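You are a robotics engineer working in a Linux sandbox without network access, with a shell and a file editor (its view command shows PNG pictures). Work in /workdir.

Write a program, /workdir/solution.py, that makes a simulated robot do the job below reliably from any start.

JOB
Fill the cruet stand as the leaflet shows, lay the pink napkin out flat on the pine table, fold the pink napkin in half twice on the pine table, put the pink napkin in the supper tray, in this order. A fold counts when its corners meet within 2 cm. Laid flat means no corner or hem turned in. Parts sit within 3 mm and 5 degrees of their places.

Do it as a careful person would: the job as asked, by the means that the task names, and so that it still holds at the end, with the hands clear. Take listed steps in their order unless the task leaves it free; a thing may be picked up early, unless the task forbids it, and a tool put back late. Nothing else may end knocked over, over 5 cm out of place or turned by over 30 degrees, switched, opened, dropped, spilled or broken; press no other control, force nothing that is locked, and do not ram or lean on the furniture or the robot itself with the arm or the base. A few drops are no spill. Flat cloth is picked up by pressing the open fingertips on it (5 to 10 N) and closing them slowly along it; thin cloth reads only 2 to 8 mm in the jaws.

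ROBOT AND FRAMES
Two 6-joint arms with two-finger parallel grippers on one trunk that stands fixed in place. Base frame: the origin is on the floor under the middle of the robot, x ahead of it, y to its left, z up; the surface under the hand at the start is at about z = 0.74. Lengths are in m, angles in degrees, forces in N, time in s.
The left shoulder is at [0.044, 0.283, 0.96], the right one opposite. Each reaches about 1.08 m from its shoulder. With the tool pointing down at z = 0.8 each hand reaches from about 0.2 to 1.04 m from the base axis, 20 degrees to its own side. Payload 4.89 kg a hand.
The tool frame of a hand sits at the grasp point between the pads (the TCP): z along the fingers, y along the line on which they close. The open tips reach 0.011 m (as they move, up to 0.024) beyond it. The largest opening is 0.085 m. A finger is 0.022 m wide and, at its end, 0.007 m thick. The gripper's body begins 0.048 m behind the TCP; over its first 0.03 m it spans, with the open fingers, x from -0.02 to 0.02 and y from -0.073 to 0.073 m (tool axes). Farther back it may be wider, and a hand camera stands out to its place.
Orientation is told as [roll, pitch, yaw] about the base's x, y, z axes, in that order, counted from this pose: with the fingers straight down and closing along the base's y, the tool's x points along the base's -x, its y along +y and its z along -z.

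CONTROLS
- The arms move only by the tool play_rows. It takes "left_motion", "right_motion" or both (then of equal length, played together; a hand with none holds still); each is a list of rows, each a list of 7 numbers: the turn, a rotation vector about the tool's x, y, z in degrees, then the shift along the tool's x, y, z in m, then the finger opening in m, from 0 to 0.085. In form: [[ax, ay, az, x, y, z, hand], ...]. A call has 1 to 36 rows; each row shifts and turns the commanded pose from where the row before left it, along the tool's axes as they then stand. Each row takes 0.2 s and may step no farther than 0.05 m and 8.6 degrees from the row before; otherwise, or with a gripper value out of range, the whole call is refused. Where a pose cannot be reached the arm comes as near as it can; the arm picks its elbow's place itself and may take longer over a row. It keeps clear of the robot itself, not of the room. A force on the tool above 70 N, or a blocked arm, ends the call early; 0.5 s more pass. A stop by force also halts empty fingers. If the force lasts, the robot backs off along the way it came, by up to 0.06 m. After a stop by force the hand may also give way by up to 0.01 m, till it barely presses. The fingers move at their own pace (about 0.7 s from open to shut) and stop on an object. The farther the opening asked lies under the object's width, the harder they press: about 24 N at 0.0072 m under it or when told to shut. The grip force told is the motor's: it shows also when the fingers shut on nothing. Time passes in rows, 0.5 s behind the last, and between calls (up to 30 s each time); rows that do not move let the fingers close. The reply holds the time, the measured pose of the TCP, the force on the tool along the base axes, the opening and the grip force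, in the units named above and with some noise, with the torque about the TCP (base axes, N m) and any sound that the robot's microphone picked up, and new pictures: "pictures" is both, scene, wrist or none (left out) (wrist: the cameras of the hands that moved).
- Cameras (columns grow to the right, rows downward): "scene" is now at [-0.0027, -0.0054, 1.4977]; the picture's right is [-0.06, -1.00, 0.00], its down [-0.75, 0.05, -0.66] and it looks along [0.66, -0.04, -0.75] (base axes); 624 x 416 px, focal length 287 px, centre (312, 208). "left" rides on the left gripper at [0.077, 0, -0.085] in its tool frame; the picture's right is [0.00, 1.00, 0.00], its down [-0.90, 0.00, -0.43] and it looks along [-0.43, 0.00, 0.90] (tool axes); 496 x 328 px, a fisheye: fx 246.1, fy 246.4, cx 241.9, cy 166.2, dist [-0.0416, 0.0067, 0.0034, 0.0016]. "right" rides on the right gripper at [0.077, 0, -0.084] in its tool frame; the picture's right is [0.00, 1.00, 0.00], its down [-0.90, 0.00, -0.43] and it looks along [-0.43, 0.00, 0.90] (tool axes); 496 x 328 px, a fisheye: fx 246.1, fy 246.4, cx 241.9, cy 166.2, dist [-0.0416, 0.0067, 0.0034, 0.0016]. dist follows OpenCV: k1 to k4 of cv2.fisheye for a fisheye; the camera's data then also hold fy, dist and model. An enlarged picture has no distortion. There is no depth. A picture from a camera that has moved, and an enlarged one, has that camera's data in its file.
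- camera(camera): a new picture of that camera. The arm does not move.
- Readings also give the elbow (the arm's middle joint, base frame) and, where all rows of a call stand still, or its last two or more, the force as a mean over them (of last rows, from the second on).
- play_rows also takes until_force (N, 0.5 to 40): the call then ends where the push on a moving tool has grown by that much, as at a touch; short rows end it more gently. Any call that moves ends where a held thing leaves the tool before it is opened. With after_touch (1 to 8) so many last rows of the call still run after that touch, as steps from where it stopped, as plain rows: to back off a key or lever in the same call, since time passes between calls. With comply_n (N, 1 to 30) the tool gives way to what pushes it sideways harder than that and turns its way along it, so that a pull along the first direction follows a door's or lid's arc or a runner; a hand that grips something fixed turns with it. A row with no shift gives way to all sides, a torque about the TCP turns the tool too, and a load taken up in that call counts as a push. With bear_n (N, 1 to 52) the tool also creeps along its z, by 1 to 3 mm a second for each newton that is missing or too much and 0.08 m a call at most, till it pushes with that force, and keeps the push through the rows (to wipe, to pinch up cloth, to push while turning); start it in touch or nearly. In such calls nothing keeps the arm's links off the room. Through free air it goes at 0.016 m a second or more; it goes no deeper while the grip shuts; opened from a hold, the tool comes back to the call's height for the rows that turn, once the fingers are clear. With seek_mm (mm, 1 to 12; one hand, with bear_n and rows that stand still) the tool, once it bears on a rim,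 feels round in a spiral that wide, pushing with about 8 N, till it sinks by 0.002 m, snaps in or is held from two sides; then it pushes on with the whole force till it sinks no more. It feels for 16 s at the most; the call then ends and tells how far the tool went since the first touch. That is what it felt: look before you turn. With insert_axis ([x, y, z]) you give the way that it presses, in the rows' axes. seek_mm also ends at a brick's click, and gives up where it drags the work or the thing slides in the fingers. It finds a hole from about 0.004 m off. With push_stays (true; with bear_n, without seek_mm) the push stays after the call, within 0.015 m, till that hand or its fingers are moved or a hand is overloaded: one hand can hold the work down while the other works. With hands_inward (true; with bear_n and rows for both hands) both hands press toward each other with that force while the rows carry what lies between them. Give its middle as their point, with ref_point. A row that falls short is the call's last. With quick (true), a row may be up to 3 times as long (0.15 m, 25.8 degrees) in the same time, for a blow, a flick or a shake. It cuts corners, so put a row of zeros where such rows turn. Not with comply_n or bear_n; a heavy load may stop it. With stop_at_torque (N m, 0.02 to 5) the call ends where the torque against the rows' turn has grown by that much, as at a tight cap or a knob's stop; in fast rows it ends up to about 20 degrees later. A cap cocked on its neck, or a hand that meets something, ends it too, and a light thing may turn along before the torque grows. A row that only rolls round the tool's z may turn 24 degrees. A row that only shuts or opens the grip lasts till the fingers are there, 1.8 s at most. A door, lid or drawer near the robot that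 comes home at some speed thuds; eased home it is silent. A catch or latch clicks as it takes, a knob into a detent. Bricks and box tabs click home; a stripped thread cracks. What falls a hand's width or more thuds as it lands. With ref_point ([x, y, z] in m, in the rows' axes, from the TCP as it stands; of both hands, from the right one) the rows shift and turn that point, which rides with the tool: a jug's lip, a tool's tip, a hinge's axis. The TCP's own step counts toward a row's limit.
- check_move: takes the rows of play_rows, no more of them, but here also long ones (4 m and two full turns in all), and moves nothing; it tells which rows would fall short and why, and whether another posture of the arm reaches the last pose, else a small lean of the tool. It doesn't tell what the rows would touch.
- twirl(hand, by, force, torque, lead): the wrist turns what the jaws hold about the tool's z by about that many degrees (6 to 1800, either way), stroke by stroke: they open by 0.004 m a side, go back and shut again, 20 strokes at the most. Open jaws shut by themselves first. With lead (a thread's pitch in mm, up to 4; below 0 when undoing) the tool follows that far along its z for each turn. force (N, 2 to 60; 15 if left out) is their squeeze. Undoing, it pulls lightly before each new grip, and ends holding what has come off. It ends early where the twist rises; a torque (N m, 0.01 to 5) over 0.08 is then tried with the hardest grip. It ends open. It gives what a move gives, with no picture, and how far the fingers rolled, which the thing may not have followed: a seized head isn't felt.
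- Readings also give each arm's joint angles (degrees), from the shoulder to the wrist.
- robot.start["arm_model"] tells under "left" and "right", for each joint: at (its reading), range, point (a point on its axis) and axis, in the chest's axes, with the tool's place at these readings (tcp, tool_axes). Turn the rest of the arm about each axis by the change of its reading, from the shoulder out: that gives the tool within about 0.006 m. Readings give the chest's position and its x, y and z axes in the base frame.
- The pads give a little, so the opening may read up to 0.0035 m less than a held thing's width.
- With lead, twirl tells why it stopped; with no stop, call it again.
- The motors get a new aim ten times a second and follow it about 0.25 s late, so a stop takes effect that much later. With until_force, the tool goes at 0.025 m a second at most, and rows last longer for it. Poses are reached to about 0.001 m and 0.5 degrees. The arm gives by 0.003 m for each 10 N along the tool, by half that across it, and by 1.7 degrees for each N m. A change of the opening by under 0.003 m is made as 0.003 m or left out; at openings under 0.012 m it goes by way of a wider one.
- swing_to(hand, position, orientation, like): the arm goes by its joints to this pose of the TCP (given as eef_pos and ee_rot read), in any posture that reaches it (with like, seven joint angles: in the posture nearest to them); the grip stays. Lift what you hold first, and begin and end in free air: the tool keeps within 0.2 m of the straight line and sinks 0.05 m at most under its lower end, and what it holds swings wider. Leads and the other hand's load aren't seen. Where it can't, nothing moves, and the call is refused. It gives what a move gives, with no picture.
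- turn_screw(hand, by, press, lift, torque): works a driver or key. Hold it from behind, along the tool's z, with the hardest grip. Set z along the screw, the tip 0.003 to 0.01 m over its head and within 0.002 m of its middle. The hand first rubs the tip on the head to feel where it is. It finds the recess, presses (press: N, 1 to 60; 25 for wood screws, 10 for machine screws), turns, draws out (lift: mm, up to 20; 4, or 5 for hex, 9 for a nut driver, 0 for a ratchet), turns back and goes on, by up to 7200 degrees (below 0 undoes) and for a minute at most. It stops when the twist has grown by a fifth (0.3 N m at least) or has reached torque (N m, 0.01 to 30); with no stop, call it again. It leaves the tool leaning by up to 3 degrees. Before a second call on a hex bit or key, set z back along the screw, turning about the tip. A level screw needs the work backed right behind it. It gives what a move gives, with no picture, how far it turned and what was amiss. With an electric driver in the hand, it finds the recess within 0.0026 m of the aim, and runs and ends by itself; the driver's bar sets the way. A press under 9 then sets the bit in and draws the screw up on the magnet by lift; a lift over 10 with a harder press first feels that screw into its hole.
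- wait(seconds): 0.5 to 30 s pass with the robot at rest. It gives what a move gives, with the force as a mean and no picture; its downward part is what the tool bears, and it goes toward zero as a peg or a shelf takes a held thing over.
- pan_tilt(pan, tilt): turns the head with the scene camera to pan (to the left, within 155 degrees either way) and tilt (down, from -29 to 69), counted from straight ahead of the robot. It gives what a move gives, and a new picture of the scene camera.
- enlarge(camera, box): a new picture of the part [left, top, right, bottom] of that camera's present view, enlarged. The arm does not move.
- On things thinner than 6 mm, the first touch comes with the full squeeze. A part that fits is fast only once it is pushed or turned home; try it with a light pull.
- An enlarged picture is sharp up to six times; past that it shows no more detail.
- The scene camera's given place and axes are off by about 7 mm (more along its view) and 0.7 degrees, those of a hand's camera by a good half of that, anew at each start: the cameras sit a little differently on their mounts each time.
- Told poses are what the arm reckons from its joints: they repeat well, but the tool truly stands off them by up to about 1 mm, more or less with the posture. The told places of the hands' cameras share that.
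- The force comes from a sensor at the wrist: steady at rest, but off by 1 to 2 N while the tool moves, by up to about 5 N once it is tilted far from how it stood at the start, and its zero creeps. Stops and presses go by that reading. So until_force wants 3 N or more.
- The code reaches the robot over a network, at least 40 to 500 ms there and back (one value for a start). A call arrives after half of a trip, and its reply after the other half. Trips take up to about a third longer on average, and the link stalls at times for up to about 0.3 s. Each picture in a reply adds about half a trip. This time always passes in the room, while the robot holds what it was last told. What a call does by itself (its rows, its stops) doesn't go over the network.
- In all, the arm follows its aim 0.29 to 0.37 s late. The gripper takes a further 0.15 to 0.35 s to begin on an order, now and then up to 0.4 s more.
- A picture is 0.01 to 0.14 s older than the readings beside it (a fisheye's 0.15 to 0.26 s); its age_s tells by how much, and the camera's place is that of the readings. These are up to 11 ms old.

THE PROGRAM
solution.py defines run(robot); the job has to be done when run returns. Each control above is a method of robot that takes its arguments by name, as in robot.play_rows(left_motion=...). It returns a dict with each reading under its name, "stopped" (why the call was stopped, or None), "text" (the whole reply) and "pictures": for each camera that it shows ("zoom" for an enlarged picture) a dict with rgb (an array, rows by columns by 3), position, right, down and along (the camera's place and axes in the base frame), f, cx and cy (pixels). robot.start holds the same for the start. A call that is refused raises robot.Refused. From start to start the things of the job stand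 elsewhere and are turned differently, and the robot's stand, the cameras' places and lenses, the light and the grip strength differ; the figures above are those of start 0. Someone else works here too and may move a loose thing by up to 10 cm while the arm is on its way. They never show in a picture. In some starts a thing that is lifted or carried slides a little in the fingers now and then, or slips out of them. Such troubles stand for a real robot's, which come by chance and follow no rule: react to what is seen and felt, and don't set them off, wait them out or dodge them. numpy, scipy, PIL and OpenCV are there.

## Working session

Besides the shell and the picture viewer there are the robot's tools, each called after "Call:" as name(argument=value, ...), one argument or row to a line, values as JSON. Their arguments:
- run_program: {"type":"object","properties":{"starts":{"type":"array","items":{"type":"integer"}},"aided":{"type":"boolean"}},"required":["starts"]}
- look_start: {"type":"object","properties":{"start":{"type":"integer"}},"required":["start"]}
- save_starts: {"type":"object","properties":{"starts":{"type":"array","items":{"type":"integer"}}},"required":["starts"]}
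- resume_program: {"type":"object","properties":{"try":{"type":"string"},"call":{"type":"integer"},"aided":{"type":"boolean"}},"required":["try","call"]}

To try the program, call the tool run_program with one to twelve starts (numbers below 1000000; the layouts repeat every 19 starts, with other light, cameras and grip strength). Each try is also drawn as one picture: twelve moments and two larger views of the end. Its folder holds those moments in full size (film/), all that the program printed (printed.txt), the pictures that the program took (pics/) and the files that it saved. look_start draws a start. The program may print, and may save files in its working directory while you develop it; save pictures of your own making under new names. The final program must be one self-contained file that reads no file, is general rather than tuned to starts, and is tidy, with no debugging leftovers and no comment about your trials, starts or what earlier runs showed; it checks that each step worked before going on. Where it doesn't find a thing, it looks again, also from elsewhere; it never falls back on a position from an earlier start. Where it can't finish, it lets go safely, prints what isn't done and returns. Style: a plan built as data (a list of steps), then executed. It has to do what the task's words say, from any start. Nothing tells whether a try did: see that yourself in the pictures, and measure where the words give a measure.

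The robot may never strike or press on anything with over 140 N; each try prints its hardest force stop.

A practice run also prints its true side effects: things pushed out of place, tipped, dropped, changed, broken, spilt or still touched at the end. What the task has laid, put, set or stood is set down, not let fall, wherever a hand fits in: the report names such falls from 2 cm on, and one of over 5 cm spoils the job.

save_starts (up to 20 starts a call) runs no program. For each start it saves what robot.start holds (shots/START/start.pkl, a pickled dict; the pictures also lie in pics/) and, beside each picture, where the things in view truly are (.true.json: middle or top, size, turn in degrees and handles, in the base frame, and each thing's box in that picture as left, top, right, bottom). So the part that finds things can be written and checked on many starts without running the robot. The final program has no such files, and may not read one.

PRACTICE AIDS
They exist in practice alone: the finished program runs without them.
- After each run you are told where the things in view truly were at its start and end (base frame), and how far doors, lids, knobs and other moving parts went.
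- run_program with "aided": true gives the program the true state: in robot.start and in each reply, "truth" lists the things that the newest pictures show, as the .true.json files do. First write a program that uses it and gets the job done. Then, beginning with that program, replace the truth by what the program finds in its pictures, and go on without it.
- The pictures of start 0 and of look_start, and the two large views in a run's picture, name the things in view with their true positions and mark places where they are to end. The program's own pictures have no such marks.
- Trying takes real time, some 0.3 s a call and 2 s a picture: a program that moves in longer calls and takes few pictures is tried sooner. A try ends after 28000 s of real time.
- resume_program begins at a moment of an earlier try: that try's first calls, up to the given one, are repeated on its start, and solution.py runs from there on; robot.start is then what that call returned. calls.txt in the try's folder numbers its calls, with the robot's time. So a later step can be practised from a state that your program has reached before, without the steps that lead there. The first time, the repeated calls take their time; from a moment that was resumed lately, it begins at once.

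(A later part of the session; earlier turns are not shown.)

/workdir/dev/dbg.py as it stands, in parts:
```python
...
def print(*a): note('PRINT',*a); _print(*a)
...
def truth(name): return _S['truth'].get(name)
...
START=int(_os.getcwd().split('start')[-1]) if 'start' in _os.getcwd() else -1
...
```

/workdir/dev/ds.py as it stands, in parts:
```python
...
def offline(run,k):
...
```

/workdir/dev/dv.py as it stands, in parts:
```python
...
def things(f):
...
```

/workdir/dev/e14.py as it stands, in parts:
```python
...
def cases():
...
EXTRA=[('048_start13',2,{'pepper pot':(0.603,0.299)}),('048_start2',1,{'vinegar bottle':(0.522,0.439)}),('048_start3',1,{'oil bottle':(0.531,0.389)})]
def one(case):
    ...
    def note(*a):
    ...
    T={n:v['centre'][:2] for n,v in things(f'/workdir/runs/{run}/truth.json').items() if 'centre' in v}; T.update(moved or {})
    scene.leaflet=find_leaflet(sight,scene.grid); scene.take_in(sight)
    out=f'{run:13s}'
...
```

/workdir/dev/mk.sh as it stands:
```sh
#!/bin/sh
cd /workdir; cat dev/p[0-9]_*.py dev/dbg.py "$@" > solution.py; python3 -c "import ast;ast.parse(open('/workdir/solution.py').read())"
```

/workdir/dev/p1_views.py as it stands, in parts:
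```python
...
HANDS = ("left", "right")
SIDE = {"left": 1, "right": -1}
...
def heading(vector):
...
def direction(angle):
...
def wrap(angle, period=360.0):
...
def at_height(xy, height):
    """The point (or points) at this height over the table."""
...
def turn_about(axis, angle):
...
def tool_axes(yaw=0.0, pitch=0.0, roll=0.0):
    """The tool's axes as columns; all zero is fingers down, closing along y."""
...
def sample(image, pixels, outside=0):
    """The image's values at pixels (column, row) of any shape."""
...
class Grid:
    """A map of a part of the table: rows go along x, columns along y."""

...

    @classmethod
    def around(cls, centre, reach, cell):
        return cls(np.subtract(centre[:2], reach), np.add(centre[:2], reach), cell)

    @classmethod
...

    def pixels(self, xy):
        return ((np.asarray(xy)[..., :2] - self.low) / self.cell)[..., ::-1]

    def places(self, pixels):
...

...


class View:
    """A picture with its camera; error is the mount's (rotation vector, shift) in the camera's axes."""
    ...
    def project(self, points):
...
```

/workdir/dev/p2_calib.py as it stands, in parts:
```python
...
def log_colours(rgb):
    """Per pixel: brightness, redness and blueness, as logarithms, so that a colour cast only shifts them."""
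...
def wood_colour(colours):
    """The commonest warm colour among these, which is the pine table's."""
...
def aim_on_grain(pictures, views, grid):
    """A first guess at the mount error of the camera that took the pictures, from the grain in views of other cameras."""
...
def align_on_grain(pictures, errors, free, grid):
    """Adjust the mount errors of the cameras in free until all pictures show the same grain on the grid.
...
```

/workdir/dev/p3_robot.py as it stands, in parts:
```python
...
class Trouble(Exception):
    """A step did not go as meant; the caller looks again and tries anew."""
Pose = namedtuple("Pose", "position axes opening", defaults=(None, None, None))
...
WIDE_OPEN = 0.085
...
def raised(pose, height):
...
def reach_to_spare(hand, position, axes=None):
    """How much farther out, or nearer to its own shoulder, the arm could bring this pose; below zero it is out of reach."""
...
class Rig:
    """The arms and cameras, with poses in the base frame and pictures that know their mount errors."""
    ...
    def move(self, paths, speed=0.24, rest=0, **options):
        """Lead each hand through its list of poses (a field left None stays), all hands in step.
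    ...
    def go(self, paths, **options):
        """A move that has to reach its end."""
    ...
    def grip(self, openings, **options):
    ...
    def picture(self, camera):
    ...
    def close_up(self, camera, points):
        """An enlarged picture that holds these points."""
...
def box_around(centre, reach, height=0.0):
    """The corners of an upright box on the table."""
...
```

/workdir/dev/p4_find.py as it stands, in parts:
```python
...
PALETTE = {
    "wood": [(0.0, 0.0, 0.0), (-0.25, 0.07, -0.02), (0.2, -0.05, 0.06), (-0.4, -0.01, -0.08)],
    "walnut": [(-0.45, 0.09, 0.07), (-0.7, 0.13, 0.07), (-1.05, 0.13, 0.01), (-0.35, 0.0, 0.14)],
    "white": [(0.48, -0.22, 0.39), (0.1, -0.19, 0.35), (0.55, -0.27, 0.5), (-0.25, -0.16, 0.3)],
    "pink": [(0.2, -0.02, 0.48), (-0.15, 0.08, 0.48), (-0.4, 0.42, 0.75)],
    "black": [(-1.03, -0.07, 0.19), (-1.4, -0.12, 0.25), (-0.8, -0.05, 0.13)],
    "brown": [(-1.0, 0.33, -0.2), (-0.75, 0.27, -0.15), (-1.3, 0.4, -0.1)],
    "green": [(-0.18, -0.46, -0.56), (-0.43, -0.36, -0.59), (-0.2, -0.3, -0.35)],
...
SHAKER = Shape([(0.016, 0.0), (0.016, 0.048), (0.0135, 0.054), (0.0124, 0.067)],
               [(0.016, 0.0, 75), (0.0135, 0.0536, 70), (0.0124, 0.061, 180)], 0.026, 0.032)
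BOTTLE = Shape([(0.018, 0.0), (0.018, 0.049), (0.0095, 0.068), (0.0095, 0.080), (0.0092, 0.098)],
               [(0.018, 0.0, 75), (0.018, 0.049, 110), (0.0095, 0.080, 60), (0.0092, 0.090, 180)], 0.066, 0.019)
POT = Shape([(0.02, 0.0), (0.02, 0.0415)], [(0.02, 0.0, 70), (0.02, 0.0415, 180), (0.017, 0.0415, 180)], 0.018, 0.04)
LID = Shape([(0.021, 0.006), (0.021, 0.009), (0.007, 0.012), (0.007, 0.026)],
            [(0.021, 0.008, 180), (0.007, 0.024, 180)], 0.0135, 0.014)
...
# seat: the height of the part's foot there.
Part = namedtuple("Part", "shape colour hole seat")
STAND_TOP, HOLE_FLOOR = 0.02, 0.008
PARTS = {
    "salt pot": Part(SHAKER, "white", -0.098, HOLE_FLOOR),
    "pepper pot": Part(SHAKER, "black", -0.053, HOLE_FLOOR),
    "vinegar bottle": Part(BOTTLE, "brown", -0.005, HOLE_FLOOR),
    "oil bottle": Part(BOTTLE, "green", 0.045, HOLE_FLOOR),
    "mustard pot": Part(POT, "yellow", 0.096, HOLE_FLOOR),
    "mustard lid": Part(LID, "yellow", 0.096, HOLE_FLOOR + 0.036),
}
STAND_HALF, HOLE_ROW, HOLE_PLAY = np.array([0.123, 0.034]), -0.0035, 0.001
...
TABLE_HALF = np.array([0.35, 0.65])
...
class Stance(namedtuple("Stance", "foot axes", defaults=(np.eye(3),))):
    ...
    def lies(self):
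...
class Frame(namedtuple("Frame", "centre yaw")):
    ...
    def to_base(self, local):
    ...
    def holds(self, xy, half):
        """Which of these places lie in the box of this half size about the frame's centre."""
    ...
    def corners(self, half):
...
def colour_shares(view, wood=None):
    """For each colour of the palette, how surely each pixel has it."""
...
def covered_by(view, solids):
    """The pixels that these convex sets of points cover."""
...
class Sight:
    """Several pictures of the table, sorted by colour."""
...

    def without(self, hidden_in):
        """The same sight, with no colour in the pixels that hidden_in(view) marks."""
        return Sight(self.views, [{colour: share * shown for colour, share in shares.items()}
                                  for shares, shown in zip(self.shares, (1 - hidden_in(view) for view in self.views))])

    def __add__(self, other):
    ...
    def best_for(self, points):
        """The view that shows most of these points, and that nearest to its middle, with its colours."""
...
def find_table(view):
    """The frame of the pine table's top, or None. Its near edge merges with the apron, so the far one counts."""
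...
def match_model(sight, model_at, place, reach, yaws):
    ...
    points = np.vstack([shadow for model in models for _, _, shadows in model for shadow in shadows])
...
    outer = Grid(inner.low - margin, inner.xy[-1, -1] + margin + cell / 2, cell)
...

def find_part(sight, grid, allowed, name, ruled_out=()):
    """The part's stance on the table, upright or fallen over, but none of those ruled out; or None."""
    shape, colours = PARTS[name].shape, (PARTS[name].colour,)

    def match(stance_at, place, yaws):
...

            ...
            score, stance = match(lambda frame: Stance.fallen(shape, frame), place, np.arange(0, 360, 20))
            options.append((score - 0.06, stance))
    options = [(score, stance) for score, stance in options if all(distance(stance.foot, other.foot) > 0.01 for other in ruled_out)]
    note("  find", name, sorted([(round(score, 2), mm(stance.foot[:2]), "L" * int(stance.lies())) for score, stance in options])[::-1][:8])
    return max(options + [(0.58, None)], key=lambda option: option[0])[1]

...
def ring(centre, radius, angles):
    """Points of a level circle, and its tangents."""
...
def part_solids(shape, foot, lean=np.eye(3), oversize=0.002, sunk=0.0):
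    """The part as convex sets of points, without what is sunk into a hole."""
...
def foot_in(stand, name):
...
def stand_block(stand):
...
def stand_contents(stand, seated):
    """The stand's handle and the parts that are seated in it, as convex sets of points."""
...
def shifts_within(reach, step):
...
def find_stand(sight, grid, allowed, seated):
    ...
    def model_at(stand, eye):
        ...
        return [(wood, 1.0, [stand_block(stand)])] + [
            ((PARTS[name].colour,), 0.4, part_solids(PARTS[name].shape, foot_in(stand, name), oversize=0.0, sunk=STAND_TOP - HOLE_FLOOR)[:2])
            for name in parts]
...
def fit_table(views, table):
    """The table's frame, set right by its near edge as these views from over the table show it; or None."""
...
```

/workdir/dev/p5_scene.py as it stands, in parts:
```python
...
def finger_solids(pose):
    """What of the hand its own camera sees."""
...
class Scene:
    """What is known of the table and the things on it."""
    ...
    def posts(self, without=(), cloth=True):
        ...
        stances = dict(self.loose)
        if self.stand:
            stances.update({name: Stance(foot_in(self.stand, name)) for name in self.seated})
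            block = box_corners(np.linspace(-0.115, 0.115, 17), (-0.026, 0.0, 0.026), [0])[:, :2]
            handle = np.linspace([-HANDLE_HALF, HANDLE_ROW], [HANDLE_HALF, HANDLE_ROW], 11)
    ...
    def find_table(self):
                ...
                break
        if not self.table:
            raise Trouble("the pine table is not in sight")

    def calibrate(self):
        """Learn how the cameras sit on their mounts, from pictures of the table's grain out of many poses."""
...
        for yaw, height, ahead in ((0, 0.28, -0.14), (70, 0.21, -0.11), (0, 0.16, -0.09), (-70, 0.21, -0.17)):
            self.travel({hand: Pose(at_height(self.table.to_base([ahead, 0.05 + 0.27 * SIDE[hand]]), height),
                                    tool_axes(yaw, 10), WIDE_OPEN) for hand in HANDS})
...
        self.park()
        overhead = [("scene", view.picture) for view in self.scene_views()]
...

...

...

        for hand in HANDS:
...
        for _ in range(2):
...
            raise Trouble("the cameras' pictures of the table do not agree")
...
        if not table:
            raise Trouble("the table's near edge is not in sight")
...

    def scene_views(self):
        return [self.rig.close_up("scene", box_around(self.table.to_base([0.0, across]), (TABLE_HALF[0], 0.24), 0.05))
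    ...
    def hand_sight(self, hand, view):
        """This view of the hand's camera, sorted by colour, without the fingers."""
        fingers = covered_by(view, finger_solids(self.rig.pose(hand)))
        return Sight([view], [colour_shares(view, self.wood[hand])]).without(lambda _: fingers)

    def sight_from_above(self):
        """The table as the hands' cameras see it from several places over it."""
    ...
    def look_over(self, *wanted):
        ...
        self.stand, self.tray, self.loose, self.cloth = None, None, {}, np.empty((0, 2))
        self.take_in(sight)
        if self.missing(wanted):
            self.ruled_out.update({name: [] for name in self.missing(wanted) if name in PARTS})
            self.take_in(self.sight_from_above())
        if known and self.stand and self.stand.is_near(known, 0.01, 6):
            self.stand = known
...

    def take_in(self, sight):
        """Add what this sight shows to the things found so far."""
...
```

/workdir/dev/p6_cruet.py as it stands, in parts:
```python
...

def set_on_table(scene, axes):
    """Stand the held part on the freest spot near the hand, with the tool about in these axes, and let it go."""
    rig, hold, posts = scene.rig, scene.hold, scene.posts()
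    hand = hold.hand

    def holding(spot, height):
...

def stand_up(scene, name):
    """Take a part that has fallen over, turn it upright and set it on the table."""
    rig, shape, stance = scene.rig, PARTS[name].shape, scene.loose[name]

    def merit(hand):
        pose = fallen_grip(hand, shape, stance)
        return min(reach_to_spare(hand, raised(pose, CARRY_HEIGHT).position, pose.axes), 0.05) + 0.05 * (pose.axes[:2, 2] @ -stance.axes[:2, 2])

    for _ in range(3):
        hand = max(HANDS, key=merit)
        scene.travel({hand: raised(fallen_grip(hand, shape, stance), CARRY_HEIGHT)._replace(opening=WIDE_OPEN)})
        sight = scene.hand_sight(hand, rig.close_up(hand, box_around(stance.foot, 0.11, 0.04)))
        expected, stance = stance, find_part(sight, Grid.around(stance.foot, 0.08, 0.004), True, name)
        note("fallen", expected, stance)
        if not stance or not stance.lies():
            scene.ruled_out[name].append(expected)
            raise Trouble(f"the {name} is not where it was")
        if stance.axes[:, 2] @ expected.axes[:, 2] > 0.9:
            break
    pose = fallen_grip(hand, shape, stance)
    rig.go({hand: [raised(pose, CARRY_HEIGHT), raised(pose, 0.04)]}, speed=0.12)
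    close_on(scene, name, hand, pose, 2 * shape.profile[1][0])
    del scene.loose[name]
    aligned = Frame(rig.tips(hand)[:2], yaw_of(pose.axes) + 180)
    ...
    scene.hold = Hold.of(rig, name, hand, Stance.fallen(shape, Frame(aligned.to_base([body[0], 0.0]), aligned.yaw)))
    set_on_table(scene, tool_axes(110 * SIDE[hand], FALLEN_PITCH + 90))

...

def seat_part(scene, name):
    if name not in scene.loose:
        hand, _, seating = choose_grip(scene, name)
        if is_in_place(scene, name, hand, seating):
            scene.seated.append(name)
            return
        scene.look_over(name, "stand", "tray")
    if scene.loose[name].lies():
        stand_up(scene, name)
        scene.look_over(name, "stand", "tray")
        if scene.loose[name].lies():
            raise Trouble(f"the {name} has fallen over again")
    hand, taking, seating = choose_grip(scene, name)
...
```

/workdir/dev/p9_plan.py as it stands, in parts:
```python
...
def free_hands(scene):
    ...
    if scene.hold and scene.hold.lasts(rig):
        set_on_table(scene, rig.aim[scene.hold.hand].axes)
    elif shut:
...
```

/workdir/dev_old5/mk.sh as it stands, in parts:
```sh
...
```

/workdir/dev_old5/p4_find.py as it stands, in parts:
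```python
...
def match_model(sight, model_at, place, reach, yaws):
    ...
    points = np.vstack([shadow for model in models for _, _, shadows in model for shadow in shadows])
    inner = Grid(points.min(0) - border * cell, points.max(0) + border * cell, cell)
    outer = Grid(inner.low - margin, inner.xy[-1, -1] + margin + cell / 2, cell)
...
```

```bash
cd /workdir; python3 - <<'E'
p='dev/p5_scene.py'; s=open(p).read()
old=s[s.index("        if not self.table:\n            raise Trouble(\"the pine table is not in sight\")"):s.index("    def scene_views(self):")]
new='''        if not self.table:
            raise Trouble("the pine table is not in sight")

    def calibrate(self):
        """Learn how the cameras sit on their mounts, from pictures of the table's grain out of many poses."""
        rig, pictures = self.rig, []
        for yaw, height, ahead in ((0, 0.28, -0.14), (70, 0.21, -0.11), (0, 0.16, -0.09), (-70, 0.21, -0.17)):
            self.travel({hand: Pose(at_height(self.table.to_base([ahead, 0.05 + 0.27 * SIDE[hand]]), height),
                                    tool_axes(yaw, 10), WIDE_OPEN) for hand in HANDS})
            pictures += [(hand, rig.picture(hand).picture) for hand in HANDS]
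        self.park()
        overhead = [("scene", view.picture) for view in self.scene_views()]
        grid = Grid.over(self.table.corners(TABLE_HALF - 0.01), 0.002)

        def taken_by(*cameras):
            return [(camera, picture) for camera, picture in pictures + overhead if camera in cameras]

        def views_of(*cameras):
            return [View(picture, rig.errors[camera]) for camera, picture in taken_by(*cameras)]

        for hand in HANDS:
            rig.errors, _ = align_on_grain(taken_by(hand), rig.errors, [hand], grid)
        rig.errors["scene"] = aim_on_grain([picture for _, picture in overhead], views_of(*HANDS), grid)
        for _ in range(2):
            rig.errors, agreement = align_on_grain(pictures + overhead, rig.errors, [*HANDS, "scene"], grid)
        note("calibrated", agreement, np.degrees(rig.errors["scene"][:3]))
        if agreement < 0.75:
            raise Trouble("the cameras' pictures of the table do not agree")
        self.wood = {hand: wood_colour(np.array([log_colours(view.rgb[::4, ::4]) for view in views_of(hand)])) for hand in HANDS}
        table = fit_table(views_of(*HANDS), find_table(rig.picture("scene")) or self.table)
        if not table:
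            raise Trouble("the table's near edge is not in sight")
        self.table, self.grid = table, Grid.over(table.corners(TABLE_HALF), 0.004)

'''
s=s.replace(old,new); open(p,'w').write(s)
p='dev/p1_views.py'; s=open(p).read()
s=s.replace('''    def pixels(self, xy):
''','''    @classmethod
    def over(cls, places, cell, border=0.0):
        return cls(places.min(0) - border, places.max(0) + border, cell)

    def pixels(self, xy):
''',1); open(p,'w').write(s)
p='dev/p4_find.py'; s=open(p).read()
s=s.replace("inner = Grid(points.min(0) - border * cell, points.max(0) + border * cell, cell)","inner = Grid.over(points, cell, border * cell)"); open(p,'w').write(s)
E
grep -n "Grid(" dev/p[6-9]*.py; grep -n "scene.grid\|self.grid" dev/p[5-9]*.py | cut -c1-150
cat > dev/e18.py <<'E'
exec(open('/workdir/dev/e14.py').read().split("def one")[0])
# tints of the parts' bodies as the scene camera sees them
import collections
acc=collections.defaultdict(list)
for run,k,moved in cases()+EXTRA[1:2]:
    if run=='048_start4': continue
    scene,sight,st=offline(run,k); T=things(f'/workdir/runs/{run}/truth.json')
    for n in ('pepper pot','vinegar bottle'):
        if moved and n not in moved: continue
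        xy=np.array((moved or {}).get(n) or T[n]['centre'][:2]); v,_=sight.best_for(box_around(xy,0.08,0.05))
        c=log_colours(cv2.GaussianBlur(v.rgb,(0,0),0.8)); w=wood_colour(c[::5,::5])
        if moved: pts=at_height(xy+[0.012,0.014]+shifts_within(0.008,0.002)[:,:2],0.03)
        else:
            f=heading(v.position[:2]-xy); pts=np.vstack([ring(at_height(xy,h),0.016,f+np.linspace(-45,45,9))[0] for h in np.linspace(0.01,0.04,7)])
        t=sample(c,v.project(pts))-w
        print(run,n,'wood',w.round(2),np.percentile(t,[15,50,85],0).T.round(2).tolist())
E
python3 dev/e18.py | sed 's/\([0-9]\.[0-9][0-9]\)[0-9]*/\1/g' | sort -k2,2 -s
```

```text
dev/p6_cruet.py:126:    spots = Grid((0.45, -0.3), (0.85, 0.55), 0.03).xy.reshape(-1, 2)
dev/p7_cloth.py:169:    lane = Grid((0.005, -0.01), (0.085, 0.01), 0.0005)
dev/p5_scene.py:63:        self.table = self.grid = self.leaflet = self.stand = None
dev/p5_scene.py:184:        self.table, self.grid = table, Grid.over(table.corners(TABLE_HALF), 0.004)
dev/p5_scene.py:209:        self.leaflet = find_leaflet(sight, self.grid) or self.leaflet
dev/p5_scene.py:226:        allowed = self.is_open_table(self.grid.xy)
dev/p5_scene.py:227:        self.tray = self.tray or find_tray(sight, self.grid)
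dev/p5_scene.py:228:        self.stand = self.stand or find_stand(sight, self.grid, allowed, self.seated)
dev/p5_scene.py:232:            stance = find_part(sight, self.grid, allowed, name, self.ruled_out[name])
dev/p5_scene.py:235:        cloth = None if len(self.cloth) else cloth_mask(sight, self.grid, 0.015, allowed)
dev/p5_scene.py:237:            self.cloth = self.grid.xy[::3, ::3][cloth[::3, ::3]]
dev/p7_cloth.py:25:        self.grid, self.mask, self.pink = grid, mask, pink
dev/p7_cloth.py:50:        pink = sample(self.pink, self.grid.pixels(inside))
dev/p7_cloth.py:92:        return float(depths[ndimage.gaussian_filter1d(sample(self.pink, self.grid.pixels(points)).mean(0), 5).argmax()])
dev/p7_cloth.py:110:        covered = sample(morph(other.mask, cv2.MORPH_DILATE, 10).astype(np.float32), other.grid.pixels(self.grid.xy[self.mask]))
dev/p7_cloth.py:111:        return float(np.sum(covered < 0.5)) * self.grid.cell ** 2
048_start6 pepper pot wood [ 4.76  0.28 -0.48] [[-1.14, -1.02, -0.96], [-0.07, -0.05, -0.03], [0.11, 0.17, 0.21]]
048_start3 pepper pot wood [ 4.86  0.27 -0.51] [[-1.17, -1.09, -1.03], [-0.07, -0.05, -0.03], [0.13, 0.18, 0.21]]
048_start2 pepper pot wood [ 4.69  0.31 -0.55] [[-1.42, -1.28, -1.14], [-0.07, -0.04, 0.01], [0.04, 0.15, 0.19]]
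048_start13 pepper pot wood [ 4.8   0.29 -0.57] [[-1.15, -1.05, -0.97], [-0.05, -0.02, 0.01], [0.08, 0.15, 0.2]]
048_start11 pepper pot wood [ 4.73  0.29 -0.56] [[-1.18, -1.07, -1.01], [-0.08, -0.05, -0.02], [0.09, 0.16, 0.22]]
047_start5 pepper pot wood [ 4.9   0.3  -0.57] [[-1.09, -1.03, -0.92], [-0.06, -0.03, 0.01], [0.08, 0.2, 0.26]]
047_start17 pepper pot wood [ 5.    0.32 -0.57] [[-1.12, -1.06, -1.0], [-0.05, -0.03, -0.01], [0.1, 0.17, 0.21]]
047_start16 pepper pot wood [ 4.79  0.26 -0.52] [[-1.2, -1.12, -1.06], [-0.08, -0.06, -0.03], [0.1, 0.17, 0.2]]
047_start12 pepper pot wood [ 4.81  0.26 -0.51] [[-1.21, -1.15, -1.01], [-0.07, -0.04, 0.02], [0.01, 0.17, 0.26]]
047_start1 pepper pot wood [ 4.84  0.24 -0.45] [[-1.24, -1.14, -1.09], [-0.07, -0.05, -0.01], [0.05, 0.16, 0.22]]
047_start0 pepper pot wood [ 4.9   0.28 -0.57] [[-1.24, -1.16, -1.02], [-0.06, -0.04, -0.01], [0.07, 0.16, 0.21]]
046_start7 pepper pot wood [ 4.66  0.32 -0.56] [[-1.22, -1.1, -1.01], [-0.05, -0.03, -0.01], [0.06, 0.14, 0.19]]
048_start6 vinegar bottle wood [ 4.76  0.28 -0.48] [[-1.1, -1.03, -0.94], [0.3, 0.34, 0.35], [-0.32, -0.26, -0.24]]
048_start3 vinegar bottle wood [ 4.86  0.27 -0.51] [[-1.18, -1.09, -0.99], [0.33, 0.36, 0.38], [-0.33, -0.29, -0.25]]
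048_start2 vinegar bottle wood [ 4.69  0.31 -0.55] [[-1.24, -1.16, -1.1], [0.28, 0.33, 0.37], [-0.38, -0.32, -0.26]]
048_start13 vinegar bottle wood [ 4.8   0.29 -0.57] [[-1.19, -1.08, -1.0], [0.34, 0.36, 0.38], [-0.37, -0.33, -0.25]]
048_start11 vinegar bottle wood [ 4.83  0.28 -0.55] [[-1.07, -1.01, -0.94], [0.26, 0.29, 0.31], [-0.27, -0.22, -0.18]]
047_start5 vinegar bottle wood [ 4.9   0.3  -0.57] [[-1.11, -1.04, -0.96], [0.33, 0.35, 0.37], [-0.32, -0.27, -0.24]]
047_start17 vinegar bottle wood [ 5.06  0.31 -0.56] [[-1.12, -1.07, -0.95], [0.29, 0.33, 0.37], [-0.31, -0.25, -0.19]]
047_start16 vinegar bottle wood [ 4.79  0.26 -0.52] [[-1.19, -1.06, -1.01], [0.32, 0.34, 0.36], [-0.33, -0.28, -0.23]]
047_start12 vinegar bottle wood [ 4.81  0.26 -0.51] [[-1.13, -1.06, -0.94], [0.28, 0.34, 0.37], [-0.32, -0.26, -0.18]]
047_start1 vinegar bottle wood [ 4.78  0.24 -0.45] [[-1.02, -0.94, -0.86], [0.27, 0.3, 0.32], [-0.28, -0.23, -0.19]]
047_start0 vinegar bottle wood [ 4.83  0.29 -0.58] [[-1.06, -0.97, -0.9], [0.27, 0.32, 0.34], [-0.34, -0.27, -0.21]]
046_start7 vinegar bottle wood [ 4.74  0.31 -0.55] [[-1.29, -1.22, -1.13], [0.33, 0.36, 0.38], [-0.38, -0.34, -0.28]]
048_start2 vinegar bottle wood [ 4.68  0.31 -0.55] [[-0.91, -0.88, -0.85], [0.22, 0.23, 0.25], [0.02, 0.05, 0.09]]
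```

```bash
cd /workdir; python3 - <<'E'
p='dev/p4_find.py'; s=open(p).read()
s=s.replace('Part = namedtuple("Part", "shape colour hole seat")','Part = namedtuple("Part", "shape colours hole seat")')
for c in ('white','black','green','yellow'): s=s.replace(f', "{c}", ',f', ["{c}"], ') if False else s
s=s.replace('Part(SHAKER, "white",','Part(SHAKER, ("white",),').replace('Part(SHAKER, "black",','Part(SHAKER, ("black",),').replace('Part(BOTTLE, "brown",','Part(BOTTLE, ("brown", "walnut"),').replace('Part(BOTTLE, "green",','Part(BOTTLE, ("green",),').replace('Part(POT, "yellow",','Part(POT, ("yellow",),').replace('Part(LID, "yellow",','Part(LID, ("yellow",),')
s=s.replace("((PARTS[name].colour,), 0.4,","(PARTS[name].colours[:1], 0.4,")
s=s.replace('''    def without(self, hidden_in):
        """The same sight, with no colour in the pixels that hidden_in(view) marks."""
        return Sight(self.views, [{colour: share * shown for colour, share in shares.items()}
                                  for shares, shown in zip(self.shares, (1 - hidden_in(view) for view in self.views))])
''','''    def without(self, solids, colours=PALETTE):
        """The same sight, with none of these colours where the solids are."""
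        return Sight(self.views, [{**shares, **{colour: shares[colour] * shown for colour in colours}}
                                  for shares, shown in zip(self.shares, (1 - covered_by(view, solids) for view in self.views))])
''')
s=s.replace('''def find_part(sight, grid, allowed, name, ruled_out=()):
    """The part's stance on the table, upright or fallen over, but none of those ruled out; or None."""
    shape, colours = PARTS[name].shape, (PARTS[name].colour,)
''','''def find_part(sight, grid, allowed, name, ruled_out, least):
    """The part's stance on the table, upright or fallen over, but none of those ruled out; or None if none scores the least."""
    shape, colours = PARTS[name].shape, PARTS[name].colours
''')
s=s.replace("options.append((score - 0.06, stance))","options.append((score - 0.09, stance))")
s=s.replace("options + [(0.58, None)]","options + [(least, None)]")
s=s.replace('''def find_part(sight''','''CLEAR_MATCH, FAINT_MATCH = 0.5, 0.28


def find_part(sight''',1)
open(p,'w').write(s)

p='dev/p5_scene.py'; s=open(p).read()
s=s.replace('''        fingers = covered_by(view, finger_solids(self.rig.pose(hand)))
        return Sight([view], [colour_shares(view, self.wood[hand])]).without(lambda _: fingers)
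''','''        return Sight([view], [colour_shares(view, self.wood[hand])]).without(finger_solids(self.rig.pose(hand)))

    def without_stand(self, sight):
        """The sight without the stand's wood and what is seated in it."""
        if not self.stand:
            return sight
        seated = [solid for name in self.seated for solid in part_solids(PARTS[name].shape, foot_in(self.stand, name))]
        return sight.without([stand_block(self.stand), *stand_contents(self.stand, [])], ["walnut"]).without(seated)
''')
s=s.replace('''        self.take_in(sight)
        if self.missing(wanted):
            self.ruled_out.update({name: [] for name in self.missing(wanted) if name in PARTS})
            self.take_in(self.sight_from_above())
''','''        self.take_in(sight, CLEAR_MATCH)
        if self.missing(wanted):
            self.take_in(self.sight_from_above() + sight, FAINT_MATCH)
        self.ruled_out.update({name: [] for name in self.missing(wanted) if name in PARTS})
''')
s=s.replace("def take_in(self, sight):","def take_in(self, sight, least):")
s=s.replace('''        if self.stand:
            sight = sight.without(lambda view: covered_by(view, [stand_block(self.stand), *stand_contents(self.stand, self.seated)]))
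''','''        sight = self.without_stand(sight)
''')
s=s.replace("name, self.ruled_out[name])","name, self.ruled_out[name], least)")
open(p,'w').write(s)

p='dev/p6_cruet.py'; s=open(p).read()
s=s.replace('''def set_on_table(scene, axes):
    """Stand the held part on the freest spot near the hand, with the tool about in these axes, and let it go."""
    rig, hold, posts = scene.rig, scene.hold, scene.posts()
    hand = hold.hand
''','''def set_on_table(scene):
    """Stand the held part on the freest spot near the hand and let it go. For one that was taken lying, the fingers point toward the robot."""
    rig, hold, posts = scene.rig, scene.hold, scene.posts()
    hand = hold.hand
    axes = rig.aim[hand].axes if hold.axes[2, 2] < -0.7 else tool_axes(0, FALLEN_PITCH + 90)
''')
old=s[s.index("def stand_up(scene, name):"):s.index("    close_on(scene, name, hand, pose, 2 * shape.profile[1][0])")]
new='''def stand_up(scene, name):
    """Take a part that has fallen over, turn it upright and set it on the table."""
    rig, shape, expected = scene.rig, PARTS[name].shape, scene.loose[name]
    middle = at_height(expected.foot + 0.03 * expected.axes[:, 2], LOOK_HEIGHT)
    hand = max(HANDS, key=lambda hand: reach_to_spare(hand, middle))
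    scene.travel({hand: Pose(middle, tool_axes(wrap(heading(expected.axes[:, 2]) + 90, 180)), WIDE_OPEN)})
    sight = scene.without_stand(scene.hand_sight(hand, rig.close_up(hand, box_around(middle, 0.11, 0.06))))
    stance = find_part(sight, Grid.around(middle, 0.08, 0.004), True, name, [], FAINT_MATCH)
    note("fallen", expected, stance)
    if not stance or not stance.lies():
        scene.ruled_out[name].append(expected)
        return

    def merit(hand):
        pose = fallen_grip(hand, shape, stance)
        return min(reach_to_spare(hand, raised(pose, CARRY_HEIGHT).position, pose.axes), 0.05) + 0.05 * (pose.axes[:2, 2] @ -stance.axes[:2, 2])

    hand = max(HANDS, key=merit)
    pose = fallen_grip(hand, shape, stance)
    scene.park(set(HANDS) - {hand})
    scene.travel({hand: raised(pose, CARRY_HEIGHT)})
    rig.go({hand: [raised(pose, CARRY_HEIGHT), raised(pose, 0.09)]}, speed=0.12)
'''
s=s.replace(old,new)
s=s.replace("    set_on_table(scene, tool_axes(110 * SIDE[hand], FALLEN_PITCH + 90))","    set_on_table(scene)")
s=s.replace('''raise Trouble(f"the {name} has fallen over again")''','''raise Trouble(f"the {name} does not stand upright")''')
open(p,'w').write(s)
p='dev/p9_plan.py'; s=open(p).read()
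s=s.replace("set_on_table(scene, rig.aim[scene.hold.hand].axes)","set_on_table(scene)")
open(p,'w').write(s)
E
grep -n "\.without(\|\.colour\b\|take_in\|find_part(" dev/p*.py | cut -c1-170
sed -i 's/scene.take_in(sight)/scene.take_in(sight,CLEAR_MATCH)/' dev/e14.py; python3 dev/e14.py
```

```text
dev/p4_find.py:242:def find_part(sight, grid, allowed, name, ruled_out, least):
dev/p5_scene.py:192:        return Sight([view], [colour_shares(view, self.wood[hand])]).without(finger_solids(self.rig.pose(hand)))
dev/p5_scene.py:199:        return sight.without([stand_block(self.stand), *stand_contents(self.stand, [])], ["walnut"]).without(seated)
dev/p5_scene.py:217:        self.take_in(sight, CLEAR_MATCH)
dev/p5_scene.py:219:            self.take_in(self.sight_from_above() + sight, FAINT_MATCH)
dev/p5_scene.py:230:    def take_in(self, sight, least):
dev/p5_scene.py:237:            stance = find_part(sight, self.grid, allowed, name, self.ruled_out[name], least)
dev/p6_cruet.py:157:    stance = find_part(sight, Grid.around(middle, 0.08, 0.004), True, name, [], FAINT_MATCH)
              | salt pot            | pepper pot          | vinegar bottle      | oil bottle          | mustard pot         | mustard lid        
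048_start6    | 0.84 0.74 0.66 2    | 0.66 0.53 0.33 1    | 0.64 0.55 0.53 0    | 0.79 0.68  --  1    | 0.88 0.79 0.44 2    | 0.80  --  0.53 2   
048_start4    | 0.86 0.71 0.64 14   | 0.64 0.53 0.24 15   | 0.66 0.58 0.13 13   | 0.80 0.75  --  16   | 0.91 0.80 0.51 18   | 0.81  --  0.54 14  
048_start3    | 0.85 0.77 0.61 2    | 0.66 0.62 0.30 3    | 0.64 0.53 0.46 2    | 0.79 0.71  --  2    | 0.88 0.77 0.47 2    | 0.81  --  0.52 2   
048_start2    | 0.85 0.72 0.62 1    | 0.60 0.53 0.33 2    | 0.62 0.53 0.48 1    | 0.82 0.66  --  1    | 0.88 0.77 0.49 1    | 0.80  --  0.49 2   
048_start13   | 0.83 0.72 0.60 2    | 0.57 0.40 0.35 1    | 0.63 0.55 0.49 3    | 0.79 0.64  --  2    | 0.87 0.76 0.53 2    | 0.78  --  0.50 1   
048_start11   | 0.85 0.70 0.66 3    | 0.70 0.59 0.31 4    | 0.65 0.50 0.44 4    | 0.83 0.75  --  4    | 0.91 0.80 0.50 4    | 0.79  --  0.55 4   
047_start5    | 0.82 0.65 0.65 3    | 0.65 0.42 0.47 2    | 0.64 0.55 0.55 2    | 0.78 0.72  --  2    | 0.88 0.79 0.54 2    | 0.76  --  0.52 3   
047_start17   | 0.84 0.76 0.66 2    | 0.60 0.50 0.34 2    | 0.64 0.52 0.44 2    | 0.77 0.69  --  1    | 0.88 0.75 0.46 1    | 0.78  --  0.52 2   
047_start16   | 0.86 0.70 0.61 2    | 0.66 0.61 0.42 2    | 0.62 0.53 0.51 1    | 0.80 0.74  --  2    | 0.89 0.81 0.46 4    | 0.79  --  0.54 1   
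047_start12   | 0.85 0.73 0.60 4    | 0.69 0.52 0.30 5    | 0.65 0.56 0.51 4    | 0.80 0.74  --  5    | 0.91 0.79 0.48 5    | 0.81  --  0.56 3   
047_start1    | 0.86 0.78 0.57 1    | 0.67 0.56 0.43 3    | 0.67 0.53 0.46 2    | 0.79 0.62  --  1    | 0.89 0.79 0.47 2    | 0.81  --  0.51 2   
047_start0    | 0.85 0.67 0.65 1    | 0.62 0.53 0.41 2    | 0.67 0.57 0.54 3    | 0.79 0.73  --  1    | 0.87 0.79 0.48 1    | 0.78  --  0.50 2   
046_start7    | 0.84 0.79 0.62 2    | 0.61 0.55 0.36 2    | 0.63 0.53 0.55 1    | 0.81 0.74  --  2    | 0.89 0.80 0.48 1    | 0.81  --  0.54 2   
048_start13   | 0.83 0.72 0.59 2    | 0.62 0.52 0.35 2    | 0.63 0.55 0.50 3    | 0.79 0.64  --  2    | 0.87 0.76 0.52 2    | 0.79  --  0.51 1   
048_start2    |  --   --  0.78 140  |  --   --  0.60 264  | 0.51 0.54 0.48 L    | 0.81 0.66  --  1    | 0.88 0.77 0.49 1    | 0.80  --  0.50 2   
048_start3    | 0.85 0.77 0.62 2    | 0.65 0.61 0.30 3    | 0.64 0.53 0.46 2    | 0.28 0.60  --  L    | 0.87 0.77 0.46 2    | 0.81  --  0.52 2   
```

```bash
cd /workdir; python3 - <<'E'
p='dev/p4_find.py'; s=open(p).read()
s=s.replace('"shape colours hole seat"','"shape colour hole seat"')
for c in ('white','black','green','yellow'): s=s.replace(f'("{c}",), ',f'"{c}", ')
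s=s.replace('Part(BOTTLE, ("brown", "walnut"),','Part(BOTTLE, "brown",')
s=s.replace("(PARTS[name].colours[:1], 0.4,","((PARTS[name].colour,), 0.4,")
s=s.replace("PARTS[name].shape, PARTS[name].colours","PARTS[name].shape, (PARTS[name].colour,)")
s=s.replace('''    def without(self, solids, colours=PALETTE):
        """The same sight, with none of these colours where the solids are."""
        return Sight(self.views, [{**shares, **{colour: shares[colour] * shown for colour in colours}}
''','''    def without(self, solids):
        """The same sight, with no colour where these solids are."""
        return Sight(self.views, [{colour: share * shown for colour, share in shares.items()}
''')
s=s.replace('''(-1.3, 0.4, -0.1)],''','''(-1.3, 0.4, -0.1), (-0.9, 0.25, 0.04)],''')
open(p,'w').write(s)
p='dev/p5_scene.py'; s=open(p).read()
old=s[s.index("    def without_stand(self, sight):"):s.index("    def sight_from_above")]
s=s.replace(old,'')
s=s.replace("        sight = self.without_stand(sight)\n","""        if self.stand:
            sight = sight.without(stand_contents(self.stand, self.seated))
""")
open(p,'w').write(s)
p='dev/p6_cruet.py'; s=open(p).read()
s=s.replace("scene.without_stand(scene.hand_sight(hand, rig.close_up(hand, box_around(middle, 0.11, 0.06))))","scene.hand_sight(hand, rig.close_up(hand, box_around(middle, 0.11, 0.06))).without(stand_contents(scene.stand, scene.seated))")
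open(p,'w').write(s)
E
grep -n '"white", -0\|Part(' dev/p4_find.py; python3 dev/e14.py
```

```text
35:    "salt pot": Part(SHAKER, "white", -0.098, HOLE_FLOOR),
36:    "pepper pot": Part(SHAKER, "black", -0.053, HOLE_FLOOR),
37:    "vinegar bottle": Part(BOTTLE, "brown", -0.005, HOLE_FLOOR),
38:    "oil bottle": Part(BOTTLE, "green", 0.045, HOLE_FLOOR),
39:    "mustard pot": Part(POT, "yellow", 0.096, HOLE_FLOOR),
40:    "mustard lid": Part(LID, "yellow", 0.096, HOLE_FLOOR + 0.036),
              | salt pot            | pepper pot          | vinegar bottle      | oil bottle          | mustard pot         | mustard lid        
048_start6    | 0.84 0.74 0.66 2    | 0.66 0.53 0.33 1    | 0.69 0.63 0.10 2    | 0.79 0.68  --  1    | 0.88 0.79 0.44 2    | 0.80  --  0.53 2   
048_start4    | 0.86 0.71 0.64 14   | 0.64 0.53 0.24 15   | 0.72 0.64 0.18 15   | 0.80 0.75  --  16   | 0.91 0.80 0.51 18   | 0.81  --  0.54 14  
048_start3    | 0.85 0.77 0.61 2    | 0.66 0.62 0.30 3    | 0.69 0.67 0.12 2    | 0.79 0.71  --  2    | 0.88 0.77 0.47 2    | 0.81  --  0.52 2   
048_start2    | 0.85 0.72 0.62 1    | 0.60 0.53 0.33 2    | 0.71 0.66 0.16 2    | 0.82 0.66  --  1    | 0.88 0.77 0.49 1    | 0.80  --  0.49 2   
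048_start13   | 0.83 0.72 0.60 2    | 0.57 0.40 0.35 1    | 0.72 0.67 0.17 1    | 0.79 0.64  --  2    | 0.87 0.76 0.53 2    | 0.78  --  0.50 1   
048_start11   | 0.85 0.70 0.66 3    | 0.70 0.59 0.31 4    | 0.73 0.53 0.13 4    | 0.83 0.75  --  4    | 0.91 0.80 0.50 4    | 0.79  --  0.55 4   
047_start5    | 0.82 0.65 0.65 3    | 0.65 0.42 0.47 2    | 0.74 0.66 0.16 2    | 0.78 0.72  --  2    | 0.88 0.79 0.54 2    | 0.76  --  0.52 3   
047_start17   | 0.84 0.76 0.66 2    | 0.60 0.50 0.34 2    | 0.72 0.57 0.15 3    | 0.77 0.69  --  1    | 0.88 0.75 0.46 1    | 0.78  --  0.52 2   
047_start16   | 0.86 0.70 0.61 2    | 0.66 0.61 0.42 2    | 0.71 0.66 0.10 1    | 0.80 0.74  --  2    | 0.89 0.81 0.46 4    | 0.79  --  0.54 1   
047_start12   | 0.85 0.73 0.60 4    | 0.69 0.52 0.30 5    | 0.73 0.64 0.26 5    | 0.80 0.74  --  5    | 0.91 0.79 0.48 5    | 0.81  --  0.56 3   
047_start1    | 0.86 0.78 0.57 1    | 0.67 0.56 0.43 3    | 0.73 0.56 0.12 2    | 0.79 0.62  --  1    | 0.89 0.79 0.47 2    | 0.81  --  0.51 2   
047_start0    | 0.85 0.67 0.65 1    | 0.62 0.53 0.41 2    | 0.71 0.60 0.24 1    | 0.79 0.73  --  1    | 0.87 0.79 0.48 1    | 0.78  --  0.50 2   
046_start7    | 0.84 0.79 0.62 2    | 0.61 0.55 0.36 2    | 0.75 0.69 0.23 1    | 0.81 0.74  --  2    | 0.89 0.80 0.48 1    | 0.81  --  0.54 2   
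048_start13   | 0.83 0.72 0.59 2    | 0.62 0.52 0.35 2    | 0.72 0.67 0.18 1    | 0.79 0.64  --  2    | 0.87 0.76 0.52 2    | 0.79  --  0.51 1   
048_start2    |  --   --  0.78 140  |  --   --  0.60 264  | 0.47 0.50 0.23 MISS | 0.81 0.66  --  1    | 0.88 0.77 0.49 1    | 0.80  --  0.50 2   
048_start3    | 0.85 0.77 0.62 2    | 0.65 0.61 0.30 3    | 0.69 0.67 0.13 2    | 0.28 0.60  --  L    | 0.87 0.77 0.46 2    | 0.81  --  0.52 2   
```

```bash
cd /workdir; python3 - <<'E'
p='dev/p4_find.py'; s=open(p).read()
s=s.replace("CLEAR_MATCH, FAINT_MATCH = 0.5, 0.28","CLEAR_MATCH, FAINT_MATCH = 0.45, 0.28"); open(p,'w').write(s)
p='dev/p6_cruet.py'; s=open(p).read()
old=s[s.index("def seat_part(scene, name):"):s.index("    if scene.loose[name].lies():\n        stand_up")]
new='''def seat_part(scene, name):
    if name not in scene.loose or scene.stand.holds(scene.loose[name].foot, STAND_HALF):
        hand, _, seating = choose_grip(scene, name)
        if is_in_place(scene, name, hand, seating):
            scene.loose.pop(name, None)
            scene.seated.append(name)
            return
        scene.look_over(name, "stand", "tray")
'''
s=s.replace(old,new); open(p,'w').write(s)
E
cat > dev/x13.py <<'E'
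# topple a part, then go on with the plan
def _run(robot):
    scene=Scene(Rig(robot)); rig=scene.rig
    carry_out(scene,PLAN[:1])
    name={8:'salt pot',9:'pepper pot',2:'vinegar bottle',3:'oil bottle',4:'mustard pot',10:'oil bottle',14:'salt pot',15:'vinegar bottle',18:'mustard pot',13:'pepper pot'}[START%19]
    def topple(scene):
        hand,taking,seating=choose_grip(scene,name)
        take_part(scene,name,hand,taking)
        rig.go({hand:[raised(rig.aim[hand],CARRY_HEIGHT)]},speed=0.15)
        a=rig.aim[hand].position
        spots=Grid((0.5,0.1),(0.75,0.55),0.02).xy.reshape(-1,2); posts=scene.posts()
        spot=max(spots[scene.is_open_table(spots,0.1)],key=lambda s:np.min(np.linalg.norm(posts[:,:2]-s,axis=1)))
        way=(START*77)%360; tilt=turn_about([*direction(way+90),0],48)
        axes=tilt@tool_axes(0); foot=at_height(spot-0.03*direction(way),0.035)
        scene.travel({hand:Pose(at_height(spot,0.2),tool_axes(0))})
        rig.move({hand:[Pose(foot+[0,0,0.1]-axes@scene.hold.foot,axes),Pose(foot-axes@scene.hold.foot)]},speed=0.12)
        rig.grip({hand:0.07}); rig.move({hand:[raised(rig.aim[hand],0.12)]})
        scene.hold=None; note('DROPPED',name)
        free_hands(scene); scene.look_over('stand','tray')
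        note('truth',truth(name))
    carry_out(scene,[PLAN[0]._replace(action=lambda s:None),Step('topple',topple)])
    k=list(PARTS).index(name)
    print(carry_out(scene,[PLAN[0]._replace(action=lambda s:None),PLAN[1+k]]))
    try: free_hands(scene)
    except Trouble as t: note('tidy',t)
E
sh dev/mk.sh dev/x13.py; python3 dev/names.py
```

```text
unused: ['__doc__', 'jaws', 'snapshot']
unused methods: []
```

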